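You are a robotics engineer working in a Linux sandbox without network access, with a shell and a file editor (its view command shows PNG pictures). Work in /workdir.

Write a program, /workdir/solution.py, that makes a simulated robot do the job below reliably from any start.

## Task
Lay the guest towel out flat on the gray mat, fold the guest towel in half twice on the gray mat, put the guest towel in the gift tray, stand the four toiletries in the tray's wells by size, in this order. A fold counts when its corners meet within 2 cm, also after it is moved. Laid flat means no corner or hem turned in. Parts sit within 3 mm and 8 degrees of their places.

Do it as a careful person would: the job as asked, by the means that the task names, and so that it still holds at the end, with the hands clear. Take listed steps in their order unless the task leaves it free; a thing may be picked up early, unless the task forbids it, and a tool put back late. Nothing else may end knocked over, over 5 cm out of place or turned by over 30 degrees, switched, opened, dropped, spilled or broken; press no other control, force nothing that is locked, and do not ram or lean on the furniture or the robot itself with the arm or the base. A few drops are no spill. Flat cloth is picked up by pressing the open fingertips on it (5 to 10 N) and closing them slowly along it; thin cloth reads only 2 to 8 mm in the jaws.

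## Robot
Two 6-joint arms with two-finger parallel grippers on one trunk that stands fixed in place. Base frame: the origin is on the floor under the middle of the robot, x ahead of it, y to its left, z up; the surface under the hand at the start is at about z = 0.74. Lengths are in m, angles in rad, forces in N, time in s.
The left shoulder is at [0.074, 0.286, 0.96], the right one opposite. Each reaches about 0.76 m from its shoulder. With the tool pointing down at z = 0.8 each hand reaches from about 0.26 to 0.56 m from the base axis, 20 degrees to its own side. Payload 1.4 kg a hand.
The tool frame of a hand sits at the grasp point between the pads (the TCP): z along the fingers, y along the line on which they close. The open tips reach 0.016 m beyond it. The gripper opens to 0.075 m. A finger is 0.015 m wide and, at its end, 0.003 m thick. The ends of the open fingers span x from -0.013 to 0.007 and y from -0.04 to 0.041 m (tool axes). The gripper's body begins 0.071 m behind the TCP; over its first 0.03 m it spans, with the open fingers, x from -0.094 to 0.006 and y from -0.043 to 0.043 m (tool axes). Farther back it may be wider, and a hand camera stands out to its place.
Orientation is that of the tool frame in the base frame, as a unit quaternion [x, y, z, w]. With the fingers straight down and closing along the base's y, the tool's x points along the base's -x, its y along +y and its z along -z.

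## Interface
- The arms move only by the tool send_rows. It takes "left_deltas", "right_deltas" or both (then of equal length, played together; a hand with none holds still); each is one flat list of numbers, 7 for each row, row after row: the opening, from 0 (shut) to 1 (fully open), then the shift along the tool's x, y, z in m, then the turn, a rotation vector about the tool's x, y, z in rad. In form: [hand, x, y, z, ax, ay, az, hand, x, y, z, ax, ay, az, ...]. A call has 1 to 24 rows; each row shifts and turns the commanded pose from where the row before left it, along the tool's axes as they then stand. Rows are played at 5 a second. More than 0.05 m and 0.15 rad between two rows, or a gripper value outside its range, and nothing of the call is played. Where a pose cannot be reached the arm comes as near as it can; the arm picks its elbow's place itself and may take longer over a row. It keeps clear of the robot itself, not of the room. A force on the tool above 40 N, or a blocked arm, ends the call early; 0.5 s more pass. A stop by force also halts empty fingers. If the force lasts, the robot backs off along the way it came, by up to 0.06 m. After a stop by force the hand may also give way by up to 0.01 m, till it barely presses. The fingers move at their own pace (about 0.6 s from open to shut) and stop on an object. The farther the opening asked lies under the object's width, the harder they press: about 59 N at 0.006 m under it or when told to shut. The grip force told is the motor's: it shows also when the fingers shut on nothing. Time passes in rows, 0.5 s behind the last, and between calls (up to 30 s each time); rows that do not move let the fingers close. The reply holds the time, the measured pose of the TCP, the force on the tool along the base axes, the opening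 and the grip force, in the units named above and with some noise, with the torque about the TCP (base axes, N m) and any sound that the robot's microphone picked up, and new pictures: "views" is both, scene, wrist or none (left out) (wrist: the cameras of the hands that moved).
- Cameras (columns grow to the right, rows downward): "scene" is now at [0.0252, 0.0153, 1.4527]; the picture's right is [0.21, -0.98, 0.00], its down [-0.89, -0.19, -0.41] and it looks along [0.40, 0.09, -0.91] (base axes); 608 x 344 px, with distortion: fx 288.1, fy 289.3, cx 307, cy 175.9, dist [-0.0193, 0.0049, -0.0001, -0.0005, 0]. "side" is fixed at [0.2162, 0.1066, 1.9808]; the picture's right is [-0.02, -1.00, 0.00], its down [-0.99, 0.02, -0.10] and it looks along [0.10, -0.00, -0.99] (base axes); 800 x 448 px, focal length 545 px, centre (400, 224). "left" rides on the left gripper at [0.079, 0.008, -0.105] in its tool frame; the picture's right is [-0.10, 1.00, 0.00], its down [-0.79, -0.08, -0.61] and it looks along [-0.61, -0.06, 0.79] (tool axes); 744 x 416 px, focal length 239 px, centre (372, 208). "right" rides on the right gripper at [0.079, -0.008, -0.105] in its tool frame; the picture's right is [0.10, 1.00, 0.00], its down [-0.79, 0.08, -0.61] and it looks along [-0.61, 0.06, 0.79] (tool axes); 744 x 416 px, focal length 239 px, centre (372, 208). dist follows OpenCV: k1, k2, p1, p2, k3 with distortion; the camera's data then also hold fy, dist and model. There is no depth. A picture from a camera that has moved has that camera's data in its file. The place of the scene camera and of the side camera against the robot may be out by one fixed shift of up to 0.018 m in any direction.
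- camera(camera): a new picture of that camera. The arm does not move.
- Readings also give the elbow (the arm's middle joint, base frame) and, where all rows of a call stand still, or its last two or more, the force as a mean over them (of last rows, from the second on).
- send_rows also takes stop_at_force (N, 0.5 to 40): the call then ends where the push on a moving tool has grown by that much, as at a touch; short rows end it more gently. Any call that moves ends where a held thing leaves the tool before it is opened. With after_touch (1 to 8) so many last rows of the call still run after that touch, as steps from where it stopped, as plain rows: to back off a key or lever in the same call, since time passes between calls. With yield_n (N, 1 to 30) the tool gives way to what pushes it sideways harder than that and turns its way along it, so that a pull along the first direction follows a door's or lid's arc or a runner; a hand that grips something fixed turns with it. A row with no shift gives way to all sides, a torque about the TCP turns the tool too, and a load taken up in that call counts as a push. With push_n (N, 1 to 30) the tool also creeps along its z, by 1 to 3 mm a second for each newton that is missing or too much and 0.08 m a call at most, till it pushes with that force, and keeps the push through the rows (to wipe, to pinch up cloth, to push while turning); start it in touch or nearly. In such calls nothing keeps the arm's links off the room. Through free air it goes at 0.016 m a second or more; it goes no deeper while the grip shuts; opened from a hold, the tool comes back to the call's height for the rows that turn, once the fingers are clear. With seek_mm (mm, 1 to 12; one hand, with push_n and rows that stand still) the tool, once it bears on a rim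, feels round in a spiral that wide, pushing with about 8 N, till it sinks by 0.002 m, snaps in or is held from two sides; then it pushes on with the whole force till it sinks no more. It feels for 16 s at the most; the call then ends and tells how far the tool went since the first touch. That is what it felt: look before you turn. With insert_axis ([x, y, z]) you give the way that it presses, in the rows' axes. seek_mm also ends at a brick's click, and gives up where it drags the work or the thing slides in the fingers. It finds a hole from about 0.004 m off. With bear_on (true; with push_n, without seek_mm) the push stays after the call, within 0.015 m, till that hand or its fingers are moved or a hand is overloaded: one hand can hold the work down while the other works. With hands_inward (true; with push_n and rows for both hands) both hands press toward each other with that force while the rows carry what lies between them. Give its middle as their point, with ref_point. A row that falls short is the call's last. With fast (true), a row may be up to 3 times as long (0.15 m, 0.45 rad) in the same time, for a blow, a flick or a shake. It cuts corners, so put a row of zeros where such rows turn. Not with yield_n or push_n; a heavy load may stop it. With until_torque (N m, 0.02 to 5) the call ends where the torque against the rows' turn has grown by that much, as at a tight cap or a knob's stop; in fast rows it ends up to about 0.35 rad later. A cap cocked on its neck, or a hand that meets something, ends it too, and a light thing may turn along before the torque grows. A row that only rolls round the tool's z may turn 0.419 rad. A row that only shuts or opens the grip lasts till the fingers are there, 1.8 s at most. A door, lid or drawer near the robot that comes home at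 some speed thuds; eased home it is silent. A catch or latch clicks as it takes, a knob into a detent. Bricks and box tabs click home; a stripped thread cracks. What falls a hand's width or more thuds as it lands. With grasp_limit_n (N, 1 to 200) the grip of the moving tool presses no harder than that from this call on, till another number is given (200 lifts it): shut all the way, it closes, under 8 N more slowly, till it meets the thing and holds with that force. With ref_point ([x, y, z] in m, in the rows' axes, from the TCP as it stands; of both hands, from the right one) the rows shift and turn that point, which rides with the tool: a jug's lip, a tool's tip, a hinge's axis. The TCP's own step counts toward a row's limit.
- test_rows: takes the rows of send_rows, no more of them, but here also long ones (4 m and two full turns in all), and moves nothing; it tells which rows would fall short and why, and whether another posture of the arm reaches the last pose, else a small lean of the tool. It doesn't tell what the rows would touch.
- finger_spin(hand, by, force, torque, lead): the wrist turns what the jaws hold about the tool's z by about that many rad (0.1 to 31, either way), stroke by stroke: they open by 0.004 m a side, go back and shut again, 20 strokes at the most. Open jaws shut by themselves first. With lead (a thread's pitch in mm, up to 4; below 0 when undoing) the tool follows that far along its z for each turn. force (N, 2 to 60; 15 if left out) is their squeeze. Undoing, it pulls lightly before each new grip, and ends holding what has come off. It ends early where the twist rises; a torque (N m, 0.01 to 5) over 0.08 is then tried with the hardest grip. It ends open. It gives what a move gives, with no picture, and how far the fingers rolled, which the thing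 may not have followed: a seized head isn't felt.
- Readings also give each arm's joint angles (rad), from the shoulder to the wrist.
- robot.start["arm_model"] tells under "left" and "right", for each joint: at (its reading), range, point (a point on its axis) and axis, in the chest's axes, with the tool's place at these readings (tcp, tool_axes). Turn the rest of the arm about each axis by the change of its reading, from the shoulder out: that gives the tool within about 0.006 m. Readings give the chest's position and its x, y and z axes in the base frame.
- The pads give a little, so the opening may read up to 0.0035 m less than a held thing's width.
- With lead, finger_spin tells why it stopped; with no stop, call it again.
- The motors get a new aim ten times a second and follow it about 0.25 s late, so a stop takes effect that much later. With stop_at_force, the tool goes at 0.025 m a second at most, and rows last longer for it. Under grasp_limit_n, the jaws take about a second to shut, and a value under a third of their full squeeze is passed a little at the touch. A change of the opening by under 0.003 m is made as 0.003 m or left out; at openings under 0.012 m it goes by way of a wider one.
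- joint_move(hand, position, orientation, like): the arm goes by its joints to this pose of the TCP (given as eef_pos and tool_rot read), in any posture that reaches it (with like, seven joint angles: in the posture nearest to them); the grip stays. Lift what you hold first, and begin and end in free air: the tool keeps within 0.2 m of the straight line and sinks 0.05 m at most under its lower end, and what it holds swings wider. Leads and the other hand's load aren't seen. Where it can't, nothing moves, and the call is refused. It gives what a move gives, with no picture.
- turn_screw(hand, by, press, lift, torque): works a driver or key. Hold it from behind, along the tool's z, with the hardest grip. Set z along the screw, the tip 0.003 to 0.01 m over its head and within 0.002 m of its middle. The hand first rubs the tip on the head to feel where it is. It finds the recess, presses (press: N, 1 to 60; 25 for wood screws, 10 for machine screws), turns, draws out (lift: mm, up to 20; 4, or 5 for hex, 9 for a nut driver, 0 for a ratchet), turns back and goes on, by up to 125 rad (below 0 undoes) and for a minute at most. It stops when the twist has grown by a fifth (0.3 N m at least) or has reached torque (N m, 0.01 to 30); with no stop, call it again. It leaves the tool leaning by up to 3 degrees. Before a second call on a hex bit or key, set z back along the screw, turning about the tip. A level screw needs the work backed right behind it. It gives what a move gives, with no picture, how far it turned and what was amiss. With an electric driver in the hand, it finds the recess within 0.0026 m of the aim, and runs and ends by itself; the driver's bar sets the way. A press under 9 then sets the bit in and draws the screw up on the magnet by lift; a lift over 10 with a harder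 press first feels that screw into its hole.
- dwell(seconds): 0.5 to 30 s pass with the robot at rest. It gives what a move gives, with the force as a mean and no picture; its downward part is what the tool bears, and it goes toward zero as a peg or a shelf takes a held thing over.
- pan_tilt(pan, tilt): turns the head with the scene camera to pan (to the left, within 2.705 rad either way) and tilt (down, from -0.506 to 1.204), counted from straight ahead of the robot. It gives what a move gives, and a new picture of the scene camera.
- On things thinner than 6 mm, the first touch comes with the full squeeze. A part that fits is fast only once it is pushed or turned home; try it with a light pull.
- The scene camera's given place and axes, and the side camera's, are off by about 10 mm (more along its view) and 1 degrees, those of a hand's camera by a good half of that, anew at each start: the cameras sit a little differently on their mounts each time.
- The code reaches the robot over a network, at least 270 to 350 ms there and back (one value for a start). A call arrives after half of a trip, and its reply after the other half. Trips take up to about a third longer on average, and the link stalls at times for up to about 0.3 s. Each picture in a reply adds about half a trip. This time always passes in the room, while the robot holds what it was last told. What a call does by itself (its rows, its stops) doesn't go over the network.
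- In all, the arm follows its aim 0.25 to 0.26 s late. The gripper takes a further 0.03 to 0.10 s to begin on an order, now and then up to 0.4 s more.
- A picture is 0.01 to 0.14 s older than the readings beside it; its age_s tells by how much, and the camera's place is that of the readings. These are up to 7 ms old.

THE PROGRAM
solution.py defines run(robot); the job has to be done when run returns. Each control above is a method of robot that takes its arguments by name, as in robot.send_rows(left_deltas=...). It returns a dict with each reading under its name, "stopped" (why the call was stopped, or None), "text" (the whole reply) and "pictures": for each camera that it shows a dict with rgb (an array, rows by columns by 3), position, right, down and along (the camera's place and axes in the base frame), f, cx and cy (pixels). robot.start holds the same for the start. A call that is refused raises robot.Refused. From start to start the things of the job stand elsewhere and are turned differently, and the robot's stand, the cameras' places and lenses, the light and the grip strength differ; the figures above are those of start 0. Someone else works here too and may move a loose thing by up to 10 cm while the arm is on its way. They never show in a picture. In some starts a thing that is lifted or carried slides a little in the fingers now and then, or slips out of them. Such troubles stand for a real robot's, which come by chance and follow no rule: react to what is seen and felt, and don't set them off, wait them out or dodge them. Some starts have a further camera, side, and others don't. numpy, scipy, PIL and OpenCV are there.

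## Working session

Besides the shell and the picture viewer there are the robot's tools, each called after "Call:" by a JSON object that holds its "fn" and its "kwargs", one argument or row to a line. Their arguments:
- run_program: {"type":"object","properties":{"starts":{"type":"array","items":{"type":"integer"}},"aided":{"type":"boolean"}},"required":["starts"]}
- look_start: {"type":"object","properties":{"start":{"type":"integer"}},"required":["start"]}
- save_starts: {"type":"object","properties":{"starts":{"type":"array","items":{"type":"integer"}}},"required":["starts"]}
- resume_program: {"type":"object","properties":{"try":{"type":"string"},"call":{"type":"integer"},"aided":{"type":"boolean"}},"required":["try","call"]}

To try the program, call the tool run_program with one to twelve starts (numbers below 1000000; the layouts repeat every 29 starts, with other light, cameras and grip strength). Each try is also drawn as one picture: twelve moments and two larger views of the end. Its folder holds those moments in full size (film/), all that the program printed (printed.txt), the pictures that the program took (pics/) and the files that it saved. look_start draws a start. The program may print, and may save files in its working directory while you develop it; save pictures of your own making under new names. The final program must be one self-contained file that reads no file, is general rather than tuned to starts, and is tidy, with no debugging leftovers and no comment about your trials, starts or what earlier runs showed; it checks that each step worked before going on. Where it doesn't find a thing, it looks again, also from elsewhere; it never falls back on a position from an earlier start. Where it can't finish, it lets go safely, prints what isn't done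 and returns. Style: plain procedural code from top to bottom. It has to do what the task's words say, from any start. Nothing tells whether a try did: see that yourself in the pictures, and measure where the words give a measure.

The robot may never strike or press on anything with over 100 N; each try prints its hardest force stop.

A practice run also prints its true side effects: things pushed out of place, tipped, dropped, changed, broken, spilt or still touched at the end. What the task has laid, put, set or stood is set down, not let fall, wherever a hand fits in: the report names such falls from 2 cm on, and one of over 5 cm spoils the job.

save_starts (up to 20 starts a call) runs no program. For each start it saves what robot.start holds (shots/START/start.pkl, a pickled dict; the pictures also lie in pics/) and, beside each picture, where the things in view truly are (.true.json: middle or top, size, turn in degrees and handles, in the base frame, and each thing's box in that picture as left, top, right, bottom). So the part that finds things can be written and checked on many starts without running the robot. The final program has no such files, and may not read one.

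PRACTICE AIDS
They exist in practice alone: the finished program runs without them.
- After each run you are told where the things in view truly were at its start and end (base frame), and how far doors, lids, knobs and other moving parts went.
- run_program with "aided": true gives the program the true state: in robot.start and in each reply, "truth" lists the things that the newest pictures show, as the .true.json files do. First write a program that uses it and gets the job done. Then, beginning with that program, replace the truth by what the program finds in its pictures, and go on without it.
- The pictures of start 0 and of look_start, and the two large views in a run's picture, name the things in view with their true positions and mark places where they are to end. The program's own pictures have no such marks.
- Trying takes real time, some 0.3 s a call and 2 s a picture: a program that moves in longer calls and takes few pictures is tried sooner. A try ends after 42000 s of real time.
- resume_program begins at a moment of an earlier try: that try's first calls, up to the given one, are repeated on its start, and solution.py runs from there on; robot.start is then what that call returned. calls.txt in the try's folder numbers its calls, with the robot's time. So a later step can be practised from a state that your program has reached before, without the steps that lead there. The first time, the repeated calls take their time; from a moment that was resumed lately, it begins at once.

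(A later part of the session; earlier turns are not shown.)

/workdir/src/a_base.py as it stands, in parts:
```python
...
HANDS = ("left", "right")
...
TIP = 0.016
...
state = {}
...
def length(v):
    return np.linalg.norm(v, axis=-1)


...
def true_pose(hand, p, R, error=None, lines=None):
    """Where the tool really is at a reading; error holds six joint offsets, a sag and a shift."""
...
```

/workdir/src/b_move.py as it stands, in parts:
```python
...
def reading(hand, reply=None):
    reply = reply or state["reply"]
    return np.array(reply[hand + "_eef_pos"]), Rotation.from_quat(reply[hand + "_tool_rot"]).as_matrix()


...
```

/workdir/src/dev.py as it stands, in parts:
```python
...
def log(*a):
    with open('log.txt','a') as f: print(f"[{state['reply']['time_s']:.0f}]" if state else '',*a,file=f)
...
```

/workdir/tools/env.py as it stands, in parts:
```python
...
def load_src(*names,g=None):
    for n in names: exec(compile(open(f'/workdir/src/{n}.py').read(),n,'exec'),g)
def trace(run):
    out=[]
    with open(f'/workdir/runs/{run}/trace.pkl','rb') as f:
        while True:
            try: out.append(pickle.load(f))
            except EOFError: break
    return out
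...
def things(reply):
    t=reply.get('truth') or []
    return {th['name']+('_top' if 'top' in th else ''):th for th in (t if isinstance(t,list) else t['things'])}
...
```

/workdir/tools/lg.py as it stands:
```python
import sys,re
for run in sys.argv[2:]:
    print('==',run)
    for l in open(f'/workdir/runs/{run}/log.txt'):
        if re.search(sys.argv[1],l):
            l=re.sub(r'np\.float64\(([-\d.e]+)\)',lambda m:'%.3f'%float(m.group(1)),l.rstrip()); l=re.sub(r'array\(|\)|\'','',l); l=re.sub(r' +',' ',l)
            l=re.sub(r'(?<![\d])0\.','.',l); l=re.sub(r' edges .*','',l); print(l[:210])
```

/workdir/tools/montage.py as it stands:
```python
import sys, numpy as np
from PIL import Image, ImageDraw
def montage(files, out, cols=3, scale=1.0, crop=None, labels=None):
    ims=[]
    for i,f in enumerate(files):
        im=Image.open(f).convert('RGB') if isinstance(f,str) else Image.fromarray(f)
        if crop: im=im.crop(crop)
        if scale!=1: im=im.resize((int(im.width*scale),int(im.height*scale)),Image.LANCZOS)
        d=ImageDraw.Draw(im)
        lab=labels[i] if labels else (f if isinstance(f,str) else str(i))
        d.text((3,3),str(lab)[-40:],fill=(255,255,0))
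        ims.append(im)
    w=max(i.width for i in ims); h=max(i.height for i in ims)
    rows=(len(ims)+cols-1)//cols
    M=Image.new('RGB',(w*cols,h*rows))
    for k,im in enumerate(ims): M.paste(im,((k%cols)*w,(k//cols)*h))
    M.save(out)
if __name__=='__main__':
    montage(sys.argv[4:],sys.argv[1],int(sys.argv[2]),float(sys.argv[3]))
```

```bash
cd /workdir; cat tools/env.py | head -40; cat tools/wr.py; cat > tmp/t20.py <<'E'
import sys,re; sys.path.insert(0,'/workdir/tools')
from env import *
load_src('a_base','b_move','c_see','d_survey',g=globals())
np.set_printoptions(precision=1,suppress=True,linewidth=200)
for s in (22,71,121,173,176,294,339):
    run=f'018_start{s}'; tr=trace(run); state.update(tr[-1]['st']); n=0; on=False; tags={}
    for l in open(f'/workdir/runs/{run}/log.txt'):
        if l.startswith('  #'): n=int(l.split()[0][1:])
        on|='FLAT' in l
        m=re.match(r'\[(\d+)\] ([\w ]+?) TOWEL (\[\[.*\]\]) open ([\d.]+) top ([\d.]+)',l)
        if on and m:
            tags[m.group(2)]=(n,np.array(eval(m.group(3))),float(m.group(5)))
            if m.group(2)=='fold1': break
    for h in HANDS:
        out=[]
        p,R=true_pose(h,*reading(h,tr[tags['hover'][0]]['reply'])); c=tags['hover'][1]; k=np.argmin(length(c-p)+(c[:,2]<0.752))
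        for t in('hover','over','pinned','opened'):
            n,c,_=tags[t]; p,R=true_pose(h,*reading(h,tr[n]['reply'])); tip=p+R[:,2]*TIP
            out.append(f'{t[:4]}#{n} {(c[k]-tip)*100}')
            if t=='pinned': pin=tip
        print(s,h[0],'w',tr[tags['hover'][0]]['reply'][h+'_grip_width'],*out,'final',(tags['fold1'][1][k]-pin)*100,'top',tags['fold1'][2])
E
python3 tmp/t20.py
```

```text
import sys,os,glob,pickle,json,numpy as np
sys.path.insert(0,'/workdir/tools')
from PIL import Image
from montage import montage
import viz
def load_src(*names,g=None):
    for n in names: exec(compile(open(f'/workdir/src/{n}.py').read(),n,'exec'),g)
def trace(run):
    out=[]
    with open(f'/workdir/runs/{run}/trace.pkl','rb') as f:
        while True:
            try: out.append(pickle.load(f))
            except EOFError: break
    return out
def full_reply(run,e):
    r=dict(e['reply']); r['pictures']={c:dict(p) for c,p in r['pictures'].items()}
    for c in list(r['pictures']):
        f=[x for x in e['files'] if x.endswith(f'_{c}.png')]
        if f: r['pictures'][c]['rgb']=np.array(Image.open(f'/workdir/runs/{run}/pics/{f[-1]}').convert('RGB')); r['pictures'][c]['file']=f[-1]
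        else: del r['pictures'][c]
    return r
def things(reply):
    t=reply.get('truth') or []
    return {th['name']+('_top' if 'top' in th else ''):th for th in (t if isinstance(t,list) else t['things'])}
np.set_printoptions(precision=4,suppress=True,linewidth=200)
def draw_edges(g,view,rows,window=3,im=None):
    import cv2
    im=view['rgb'].copy() if im is None else im
    px,n,off,w,inv=g['find_edges'](view,rows,window)
    for p,o,ww,i in zip(px,off,w,inv):
        if i>0: cv2.circle(im,tuple(p.round().astype(int)),1,(0,255,0) if ww>0.3 and abs(o)<1.5 else (255,255,0) if ww>0.3 else (255,0,0),-1)
    return im
# wrist crops: wr.py out cols run:file,file ...
import sys; sys.path.insert(0,'/workdir/tools')
from env import *
import cv2
ims=[];labs=[]
for a in sys.argv[3:]:
    run,_,fs=a.partition(':')
    for f in fs.split(','):
        f=f[:-1].zfill(3)+'_'+{'l':'left','r':'right','s':'scene'}[f[-1]]
        im=np.array(Image.open(f'/workdir/runs/{run}/pics/{f}.png').convert('RGB'))
        im=im[::-1,::-1][110:350,222:522] if 'scene' not in f else im[60:300,150:450]
        ims.append(cv2.resize(np.ascontiguousarray(im),None,fx=1.3,fy=1.3,interpolation=cv2.INTER_CUBIC)); labs.append(run[4:]+' '+f)
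montage(ims,sys.argv[1],int(sys.argv[2]),labels=labs)
22 l w 0.0049 hove#84 [ 0.8  1.7 -0.1] over#89 [ 0.5  1.4 -0.2] pinn#90 [ 0.6  1.5 -0.1] open#91 [1.1 1.1 3. ] final [5.3 2.4 0.3] top 0.762
22 r w 0.0049 hove#84 [ 0.5 -1.8  0.9] over#89 [ 0.5 -1.8  1. ] pinn#90 [ 0.4 -1.7  1.1] open#91 [1.4 0.3 2.7] final [ 4.1 -0.8  0.4] top 0.762
71 l w 0.0036 hove#89 [ 0.6  1.6 -0. ] over#94 [ 0.4  1.2 -0.2] pinn#95 [0.4 1.2 0. ] open#96 [0.  2.  0.4] final [2.9 2.2 0.1] top 0.762
71 r w 0.0028 hove#89 [ 0.4 -1.4  1.2] over#94 [ 0.2 -1.3  1.2] pinn#95 [ 0.3 -1.3  1.1] open#96 [ 2.4  0.4 -0.8] final [ 4.  -0.1 -0.3] top 0.762
121 l w 0.0047 hove#113 [-0.2  0.9 -0.1] over#118 [-0.4  0.7 -0.2] pinn#119 [-0.4  0.8 -0.1] open#120 [0.  0.2 3. ] final [4.3 2.  0.4] top 0.762
121 r w 0.0038 hove#113 [-0.3 -1.6 -0.3] over#118 [-0.2 -1.6 -0.3] pinn#119 [-0.2 -1.5 -0.2] open#120 [ 1.  -0.9 -0.3] final [ 2.5 -1.4 -0.5] top 0.762
173 l w 0.0041 hove#78 [0.4 1.6 1.1] over#83 [-0.3  1.1  1.1] pinn#84 [-0.2  1.1  1.2] open#85 [-0.8  2.6  0.1] final [0.6 3.  0.2] top 0.766
173 r w 0.0026 hove#78 [ 1.  -0.9  1.7] over#83 [ 0.1 -1.2  0.4] pinn#84 [ 0.2 -1.1  0.5] open#85 [1.2 1.  2.2] final [ 6.8  0.4 -1.1] top 0.766
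176 l w 0.005 hove#91 [ 0.4  0.9 -0.3] over#96 [ 0.2  0.6 -0.3] pinn#97 [ 0.2  0.6 -0.2] open#98 [0.9 1.  1.2] final [2.9 1.5 0.9] top 0.76
176 r w 0.0045 hove#91 [ 0.4 -1.5  0.2] over#96 [ 0.2 -1.5  0.2] pinn#97 [ 0.3 -1.4  0.3] open#98 [ 1.8 -0.5  1.8] final [ 4.8 -1.1 -0.5] top 0.76
294 l w 0.0048 hove#113 [ 0.5  0.7 -0.1] over#118 [ 0.2  0.3 -0.2] pinn#119 [ 0.3  0.3 -0. ] open#120 [0.6 0.2 2.7] final [4.7 1.5 0.4] top 0.762
294 r w 0.0026 hove#113 [ 0.4 -2.1 -0.3] over#118 [ 0.5 -2.  -0.4] pinn#119 [ 0.5 -1.9 -0.2] open#120 [ 1.1 -1.4 -0.5] final [ 2.8 -1.6 -0.2] top 0.762
339 l w 0.0043 hove#89 [ 0.5  1.  -0.4] over#94 [ 0.2  0.7 -0.4] pinn#95 [ 0.2  0.8 -0.3] open#96 [0.4 1.6 1.2] final [2.4 1.8 0.8] top 0.761
339 r w 0.005 hove#89 [-0.1 -1.6  0.9] over#94 [-0.1 -1.6  0.8] pinn#95 [-0.1 -1.4  1. ] open#96 [ 1.5 -0.5  1.7] final [ 4.8 -0.7  0.2] top 0.761
```

```bash
cd /workdir; cat > tmp/t21.py <<'E'
import sys,re; sys.path.insert(0,'/workdir/tools')
from env import *
load_src('a_base','b_move','c_see','d_survey',g=globals())
np.set_printoptions(precision=1,suppress=True,linewidth=200)
for s in (22,71,121,173,176,294,339):
    run=f'018_start{s}'; tr=trace(run); state.update(tr[-1]['st']); n=0; on=False; tags={}; cl={}; dn={}
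    for l in open(f'/workdir/runs/{run}/log.txt'):
        if l.startswith('  #'): n=int(l.split()[0][1:])
        on|='FLAT' in l
        m=re.match(r'\[(\d+)\] ([\w ]+?) TOWEL (\[\[.*\]\]) open ([\d.]+) top ([\d.]+)',l)
        if m and not on: flat=np.array(eval(m.group(3)))
        if on and re.match(r'\[\d+\] closed',l): cl[l.split()[2]]=n
        if on and re.match(r'\[\d+\] down',l): dn[l.split()[2]]=n
        if on and m:
            tags.setdefault(m.group(2),(n,np.array(eval(m.group(3))),float(m.group(5))))
            if m.group(2)=='fold1': break
    def tipof(h,n): p,R=true_pose(h,*reading(h,tr[n]['reply'])); return p+R[:,2]*TIP,R
    for h in HANDS:
        n,c,_=tags['hover']; tip,_=tipof(h,n); k=np.argmin(length(c-tip)+(c[:,2]<0.752)); lo=np.argmin(length(c-tip)+(c[:,2]>0.752))
        t0,R0=tipof(h,dn[h]); w=tr[dn[h]]['reply'][h+'_grip_width']; t1,_=tipof(h,cl[h]); cc=np.array(things(tr[cl[h]]['reply'])['guest towel']['own_corners'])
        pin=tipof(h,tags['pinned'][0])[0]
        print(s,h[0],'final',((tags['fold1'][1][k]-pin)*100)[0].round(1),'pin0-corner',(t0+[w/2,0,0]-flat[k])[:2]*100,'closed tip-corner0',(t1-flat[k])*100,'corner moved',(cc[k]-flat[k])*100,'far moved',(cc[lo]-flat[lo])[:2]*100,'far@hover',((c[lo]-flat[k])*100)[0].round(1),'w',tr[cl[h]]['reply'][h+'_grip_width'],cl[h],tr[cl[h]]['files'],tr[n]['files'])
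E
python3 tmp/t21.py
```

```text
22 l final 5.3 pin0-corner [ 2.1 -2. ] closed tip-corner0 [ 1.6 -2.3  0.1] corner moved [ 1.9 -0.5  0. ] far moved [-0.4 -0.3] far@hover 17.0 w 0.0068 82 ['102_left.png'] ['104_left.png', '104_right.png']
22 r final 4.1 pin0-corner [1.6 2.1] closed tip-corner0 [1.  2.  0.3] corner moved [1.3 0.3 1.2] far moved [-1.4 -0.4] far@hover 15.4 w 0.0049 75 ['094_right.png'] ['104_left.png', '104_right.png']
71 l final 2.9 pin0-corner [ 2.4 -1.9] closed tip-corner0 [ 2.3 -2.3 -0. ] corner moved [ 2.6 -0.8  0. ] far moved [-0.5  0.1] far@hover 15.7 w 0.0038 87 ['107_left.png'] ['108_left.png', '108_right.png']
71 r final 4.0 pin0-corner [1.9 2.1] closed tip-corner0 [ 1.8  2.6 -0. ] corner moved [2.  1.3 1.1] far moved [-0.3 -0.2] far@hover 16.7 w 0.003 81 ['100_right.png'] ['108_left.png', '108_right.png']
121 l final 4.3 pin0-corner [ 3. -1.] closed tip-corner0 [ 2.7 -1.3  0.1] corner moved [ 2.2 -0.4  0.1] far moved [-0.3  0. ] far@hover 15.7 w 0.0052 111 ['134_left.png'] ['135_left.png', '135_right.png']
121 r final 2.5 pin0-corner [2.5 2.5] closed tip-corner0 [1.9 2.9 0.2] corner moved [ 1.4  1.4 -0.1] far moved [-0.6 -0.3] far@hover 15.7 w 0.0047 104 ['126_right.png'] ['135_left.png', '135_right.png']
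173 l final 0.6 pin0-corner [ 2.8 -1.5] closed tip-corner0 [ 2.3 -1.7 -0.6] corner moved [ 1.6 -0.5  0.7] far moved [-0.3 -0.2] far@hover 15.8 w 0.0044 76 ['096_left.png'] ['097_left.png', '097_right.png']
173 r final 6.8 pin0-corner [1.7 1.8] closed tip-corner0 [ 1.2  2.4 -0.1] corner moved [1.5 1.3 0.2] far moved [-0.8 -0.3] far@hover 14.4 w 0.0052 69 ['087_right.png'] ['097_left.png', '097_right.png']
176 l final 2.9 pin0-corner [ 2.3 -1.4] closed tip-corner0 [ 2.1 -1.8  0.2] corner moved [ 2.2 -1.   0.1] far moved [-1.2  0. ] far@hover 15.0 w 0.0053 89 ['108_left.png'] ['109_left.png', '109_right.png']
176 r final 4.8 pin0-corner [2.3 2.3] closed tip-corner0 [ 1.8  2.4 -0.1] corner moved [2.  1.  0.1] far moved [-1.2 -0.3] far@hover 14.8 w 0.0045 82 ['100_right.png'] ['109_left.png', '109_right.png']
294 l final 4.7 pin0-corner [ 2.7 -1.5] closed tip-corner0 [ 2.4 -1.8  0.2] corner moved [ 2.4 -1.1  0.2] far moved [-0.8  0.3] far@hover 16.1 w 0.0066 111 ['132_left.png'] ['134_left.png', '134_right.png']
294 r final 2.8 pin0-corner [2.  2.9] closed tip-corner0 [1.5 3.3 0.2] corner moved [ 1.3  1.4 -0.4] far moved [-0.3 -0.2] far@hover 17.3 w 0.0052 104 ['124_right.png'] ['134_left.png', '134_right.png']
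339 l final 2.4 pin0-corner [ 2.8 -1.6] closed tip-corner0 [ 2.8 -2.1  0.3] corner moved [ 2.9 -1.2  0. ] far moved [-0.6 -0.2] far@hover 16.2 w 0.0047 87 ['106_left.png'] ['107_left.png', '107_right.png']
339 r final 4.8 pin0-corner [2.5 1.9] closed tip-corner0 [2.1 2.  0.1] corner moved [1.8 0.6 0.9] far moved [-1.3 -0.5] far@hover 16.0 w 0.005 80 ['098_right.png'] ['107_left.png', '107_right.png']
```

```bash
cd /workdir; for s in 22 339; do grep -A30 FLAT runs/018_start$s/log.txt >/dev/null; awk '/FLAT/{f=1} f' runs/018_start$s/log.txt | grep -o "[0-9]*_left.png" | head -12 | tr '\n' ' '; echo; done; python3 tools/wr.py tmp/m2.png 4 018_start22:102l,105l,108l,110l 018_start339:106l,108l,111l,113l 2>&1 | tail -1
```

```text
095_left.png 102_left.png 104_left.png 105_left.png 111_left.png 112_left.png 113_left.png 114_left.png 118_left.png 123_left.png 125_left.png 128_left.png 
099_left.png 106_left.png 107_left.png 109_left.png 114_left.png 115_left.png 117_left.png 118_left.png 121_left.png 124_left.png 125_left.png 129_left.png 
FileNotFoundError: [Errno 2] No such file or directory: '/workdir/runs/018_start22/pics/108_left.png'
```

```bash
cd /workdir; python3 tools/wr.py tmp/m2.png 4 018_start22:102l,105l,111l,112l,113l,114l 018_start339:106l,109l,114l,115l,117l,118l 2>&1 | tail -1
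```

```text
(no output)
```

View /workdir/tmp/m2.png

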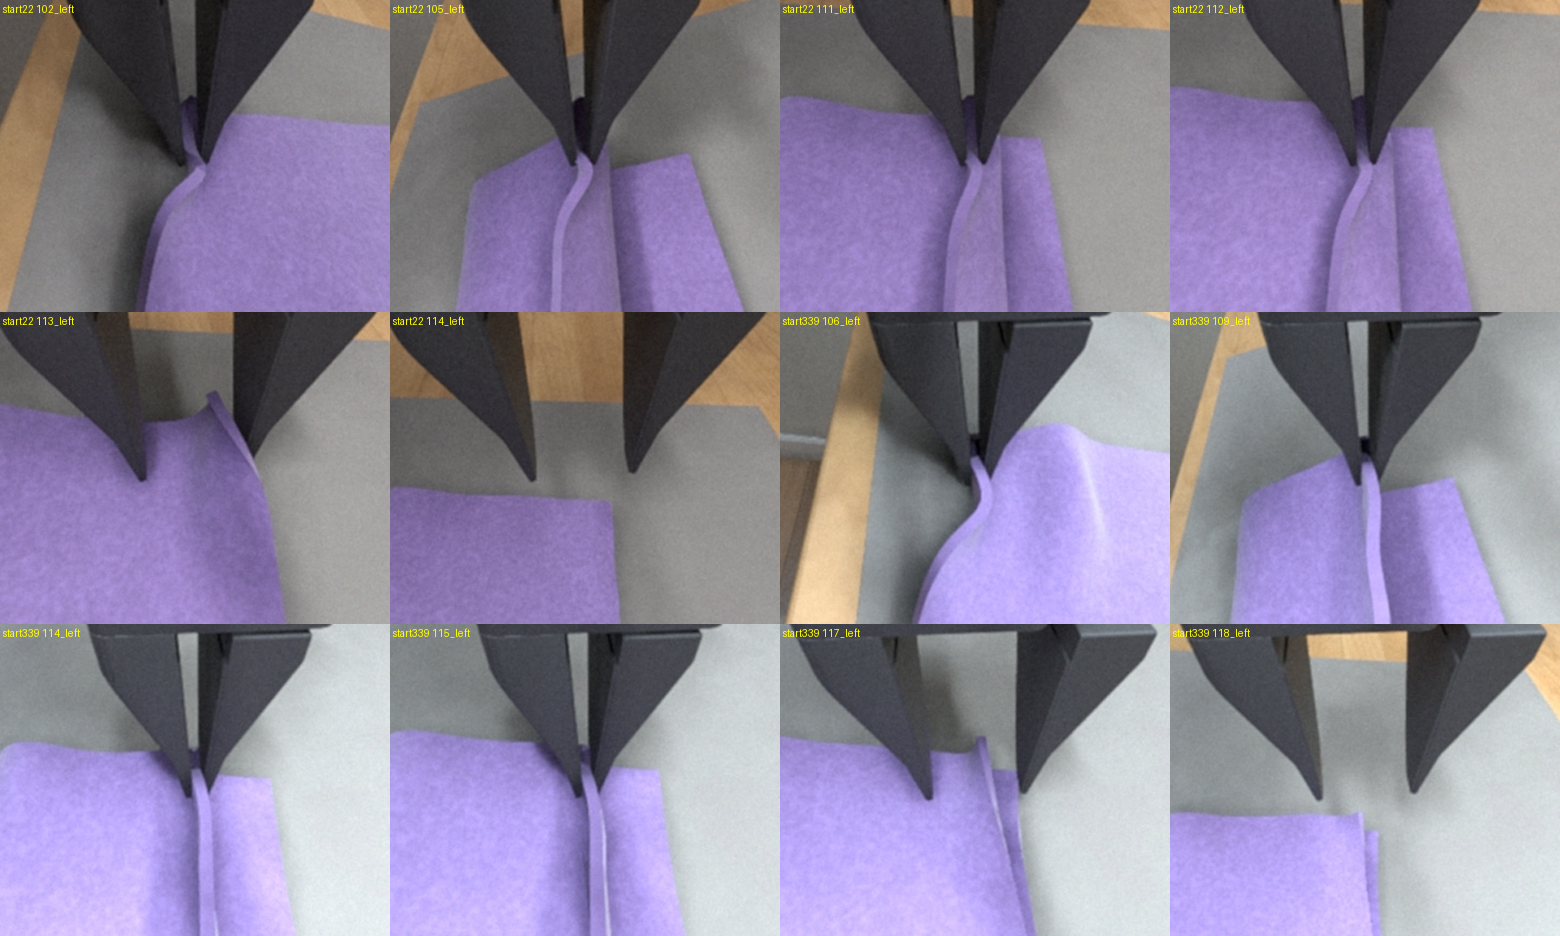

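```bash
cd /workdir; ls -d runs/01[1-5]*; for r in $(ls -d runs/014* | xargs -n1 basename); do python3 tools/lg.py 'TOWEL|restored' $r | cut -c1-190; done; cat src/x4.py | head -75
```

```text
runs/011_start0
runs/012_start0
runs/013_start0
runs/014_start0
runs/015_start123
runs/015_start166
runs/015_start180
runs/015_start215
runs/015_start235
runs/015_start277
runs/015_start314
runs/015_start338
runs/015_start348
runs/015_start44
runs/015_start60
runs/015_start97
== 014_start0
[223] restored 008_start0 87 223.0 223.0
[223] start TOWEL [[.455, .454, .746], [.447, .447, .754], [.521, .115, .747], [.495, .082, .743]] open .5 top .767
[237] up TOWEL [[.454, .454, .747], [.446, .447, .754], [.527, .133, .765], [.503, .085, .743]] open .5 top .779
[240] there TOWEL [[.455, .447, .747], [.447, .439, .754], [.501, .104, .752], [.503, .087, .743]] open .5 top .771
[242] adjusted TOWEL [[.455, .447, .747], [.447, .439, .754], [.506, .083, .754], [.505, .08, .743]] open .51 top .765
[255] half TOWEL [[.466, .398, .747], [.46, .379, .754], [.513, .137, .754], [.512, .134, .743]] open .37 top .847
[257] lifted TOWEL [[.484, .283, .762], [.472, .277, .788], [.51, .248, .779], [.496, .255, .763]] open .1 top .961
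[260] hung TOWEL [[.429, .395, .754], [.417, .388, .783], [.454, .362, .77], [.439, .368, .755]] open .09 top .954
[262] touched TOWEL [[.428, .377, .748], [.42, .358, .76], [.457, .33, .745], [.436, .368, .743]] open .17 top .877
[265] laid TOWEL [[.431, .342, .748], [.426, .317, .763], [.463, .301, .746], [.438, .338, .743]] open .26 top .793
[267] fold2 TOWEL [[.431, .342, .748], [.426, .317, .763], [.463, .301, .746], [.438, .338, .743]] open .29 top .789
[270] fold2b TOWEL [[.431, .342, .748], [.426, .317, .763], [.463, .301, .746], [.438, .338, .743]] open .29 top .789
[288] lifted TOWEL [[.429, .338, .784], [.428, .336, .816], [.447, .317, .774], [.43, .326, .77]] open .1 top .977
[292] hung TOWEL [[.552, -.114, .775], [.554, -.11, .806], [.532, -.108, .753], [.541, -.094, .753]] open .1 top .962
[295] touched TOWEL [[.552, -.108, .782], [.528, -.105, .796], [.551, -.106, .757], [.563, -.09, .763]] open .22 top .874
[297] laid TOWEL [[.506, -.099, .779], [.481, -.097, .781], [.513, -.098, .771], [.518, -.078, .779]] open .25 top .809
[300] in TOWEL [[.506, -.1, .778], [.481, -.097, .781], [.513, -.098, .771], [.518, -.078, .779]] open .26 top .809
[302] end TOWEL [[.506, -.1, .778], [.481, -.097, .781], [.513, -.098, .771], [.518, -.078, .779]] open .26 top .809

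def grip_axes(yaw,cant,tilt):
    return turn(at(ray(yaw),0.0)*cant)@tool_axes(yaw)@turn([0.0,-tilt,0.0])
def best_tilt(hand,poses):
    best=-np.inf,0.0
    for tilt in sorted(np.arange(-0.9,0.91,0.05),key=abs):
        fit=0.0
        for tip,yaw,cant,jaw in poses:
            R=grip_axes(yaw,cant,tilt); p=tip-R[:,2]*TIP; pts=hand_points(hand,jaw)
            fit=min(fit,reach_margin(hand,p,R)/0.15-1,(clearance(p+pts@R.T)-np.minimum(0.008,(TIP-pts[:,2])*0.1)).min()/0.008)
        if fit>best[0]+0.02: best=fit,tilt
    log('tilt',best); return best[1]
def clamp(hand,edge_at,inward,yaw,tilt,h,depth=0.032,jaw=0.04,c1=0.45,push=3.0):
    def pose(j,up=0.0):
        c=min(np.arcsin(min(h/j,1)),c1)
        return at(edge_at+inward*(depth-j*np.cos(c)/2),MAT_TOP+h/2+0.007*abs(np.sin(tilt))+up),grip_axes(yaw,c*np.sign(inward@left_of(ray(yaw))),tilt)
    tip,R=pose(jaw,0.05); travel({hand:(tip,R)},JAW,'wrist')
    tip,R=pose(jaw,0.012); move({hand:[tip_step(tip,R,jaw,3)]}); settle({hand:tip_step(tip,R)[:2]},0.002,1)
    move({hand:[step(rows=8)]},push_n=push,views='wrist')
    base=aimed_tip(hand)-pose(jaw)[0]; log('down',base); base[2]-=0.002
    path=[tip_step(pose(j)[0]+base,pose(j)[1],j) for j in np.arange(jaw,0.0125,-0.004)]
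    move({hand:path},views='wrist'); log('closing',fingertip(hand)-pose(grip_width(hand))[0],yaw_and_lean(measured(hand)[1]))
    tip,R=pose(0.008)
    move({hand:[tip_step(tip+base+UP*0.0003*k,R,0.0) for k in range(4)]},views='wrist'); log('closed',fingertip(hand)-tip,yaw_and_lean(measured(hand)[1]))
def release(hand,away,jaw=0.02):
    R=state['aim'][hand][1]; a=aimed_tip(hand)
    move({hand:[tip_step(a+at(away*0.005,0),R,jaw),tip_step(a+at(away*0.01,0.002),R,rows=2),tip_step(a+at(away*0.035,0.015),R,rows=3),tip_step(a+at(away*0.04,0.06),R,rows=2)]},views='wrist')
def nip(hand,spot,yaw,tilt,jaw,push,z=0.748):
    R=grip_axes(yaw,0,tilt); travel({hand:(at(spot,z+0.06),R)},JAW,'wrist')
    tip=at(spot,z+0.018); move({hand:[tip_step(tip,R,jaw,3)]}); settle({hand:tip_step(tip,R)[:2]},0.002,2)
    move({hand:[step(rows=9)]},push_n=push,views='wrist'); log('down',fingertip(hand)-at(spot,MAT_TOP),yaw_and_lean(measured(hand)[1]))
    move({hand:[step(jaw=0.0,rows=6)]},push_n=push,views='wrist'); log('closed',fingertip(hand)-at(spot,MAT_TOP),yaw_and_lean(measured(hand)[1]))
def lay(hand,end,d,L,floor,yaw,tilt,extra=0.045,c=0.5):
    sg=np.sign(-d@left_of(ray(yaw)))
    def pose(s,z,l): return air_step(hand,at(end+d*(s-L-extra),floor+z),*yaw_and_lean(grip_axes(yaw,sg*l,tilt)))
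    move({hand:[pose(-0.01,L+0.035,0.15),step(rows=3)]},speed=0.04,views='both'); tw('hung')
    move({hand:[pose(0.03,L,0.25),pose(0.085,L-0.045,0.3)]},speed=0.02,views='both'); tw('touched')
    move({hand:[pose(L+extra-0.02,0.028,c),pose(L+extra,0.02,c)]},speed=0.025,views='both'); tw('laid')
def run(robot):
    robot=Spy(robot); begin(robot); job=next_job(); restore(job['run']); log(job); print(job)
    look('scene'); c=tw('start'); hand='left'; fake='fake' in os.getcwd()
    w=unit(c[0,:2]-c[3,:2]); u=-left_of(w); yaw=heading(u)
    by=(c[3]-c[2])[:2]; e=c[2,:2]-u*0.018
    tilt=best_tilt(hand,[(at(e,0.747),yaw,0.2,0.008),(at(e+by,0.78),yaw,0.55,0.02)])
    clamp(hand,e,w,yaw,tilt,0.002,0.026,0.036,0.2)
    a=fingertip(hand); R=state['aim'][hand][1]
    move({hand:[tip_step(a+UP*0.025,R,rows=2)]},views='wrist'); c1=tw('up'); b=at(e+w*0.024+(c1[3]-c[2])[:2],0.755)
    move({hand:[tip_step(b+UP*0.015,R,rows=3),tip_step(b,grip_axes(yaw,0.55,tilt),rows=2)]},views='wrist'); tw('there')
    release(hand,-w*0.6); c=tw('adjusted')
    mid=c[:,:2].mean(0)-u*0.058; end=mid-w*0.1-u*0.03
    tilt=best_tilt(hand,[(at(mid,0.945),yaw,0,0.008),(at(end+w*0.21,0.94),yaw,0.15,0.008)])
    nip(hand,mid,yaw,tilt,0.06,8.0); a=fingertip(hand)[:2]
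    move({hand:[tip_step(at(a,0.83),grip_axes(yaw,0,tilt))]},speed=0.025,views='both'); tw('half')
    move({hand:[tip_step(at(a,0.945),grip_axes(yaw,0,tilt))]},speed=0.03,views='both'); c=tw('lifted')
    if c[:,2].max()>0.85: return
    lay(hand,end,-w,0.162,MAT_TOP,yaw,tilt)
    release(hand,-w*0.5,0.045); c=tw('fold2')
    move({hand:[air_step(hand,at(end+w*0.03-u*0.0,0.87),-1.2,jaw=JAW),step(rows=2)]},speed=0.08,views='both'); c=tw('fold2b'); log(true_thing('guest towel'))
    if fake: c=np.array([at(end+w*0.16+u*0.06,0.75)]*4)
    m=end+w*((c[:,:2].mean(0)-end)@w-0.185)
    t=state['solids']['tray'][0]; centre=from_frame([-0.036,0],t); v=left_of(ray(t[2])); v=-v*np.sign(v@(centre-arm_base(hand)))
    y2=heading(v)+np.pi/2
    tilt=best_tilt(hand,[(at(m+w*0.04,0.75),yaw,0.45,0.008),(at(centre-v*0.11,0.93),y2,0.4,0.008),(at(centre+v*0.07,0.78),y2,0.5,0.04)])
    clamp(hand,m,w,yaw,tilt,0.011,0.05,0.068,0.4)
    a=fingertip(hand)[:2]
    move({hand:[air_step(hand,at(a+w*s,z),*yaw_and_lean(grip_axes(yaw,l,tilt))) for s,z,l in((0.005,0.79,0.4),(0.04,0.85,0.3),(0.1,0.91,0.15),(0.12,0.95,0))]},speed=0.03,views='both'); c=tw('lifted')
    lay(hand,centre+v*0.065,v,0.14,FLOOR,y2,tilt,0.035)
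    release(hand,v*0.5,0.045); tw('in')
    move({hand:[air_step(hand,at(centre+v*0.06-ray(y2)*0.04,0.88),-1.5,jaw=JAW),step(rows=2)]},speed=0.08,views='both'); c=tw('end'); print(c)
```

```bash
cd /workdir; cat > tmp/t22.py <<'E'
import sys; sys.path.insert(0,'/workdir/tools')
from env import *
import cv2
ims=[];labs=[]
for s in (22,339,176):
    L=open(f'/workdir/runs/018_start{s}/log.txt').read().split('fold1 TOWEL')[1]
    import re
    f=re.findall(r"(\d+_left.png)",L)
    for k in (0,1,2,-1) if s!=176 else (0,1,2,-1):
        if k==-1: k=re.findall(r"(\d+_left.png)",L.split('fold2 TOWEL')[1]) ; name=k[0] if k else f[-1]
        else: name=f[k]
        im=np.array(Image.open(f'/workdir/runs/018_start{s}/pics/{name}').convert('RGB'))[::-1,::-1][80:416,172:572]
        ims.append(np.ascontiguousarray(im)); labs.append(f'{s} {name}')
montage(ims,'/workdir/tmp/m2.png',4,labels=labs)
E
python3 tmp/t22.py
```

```text
(no output)
```

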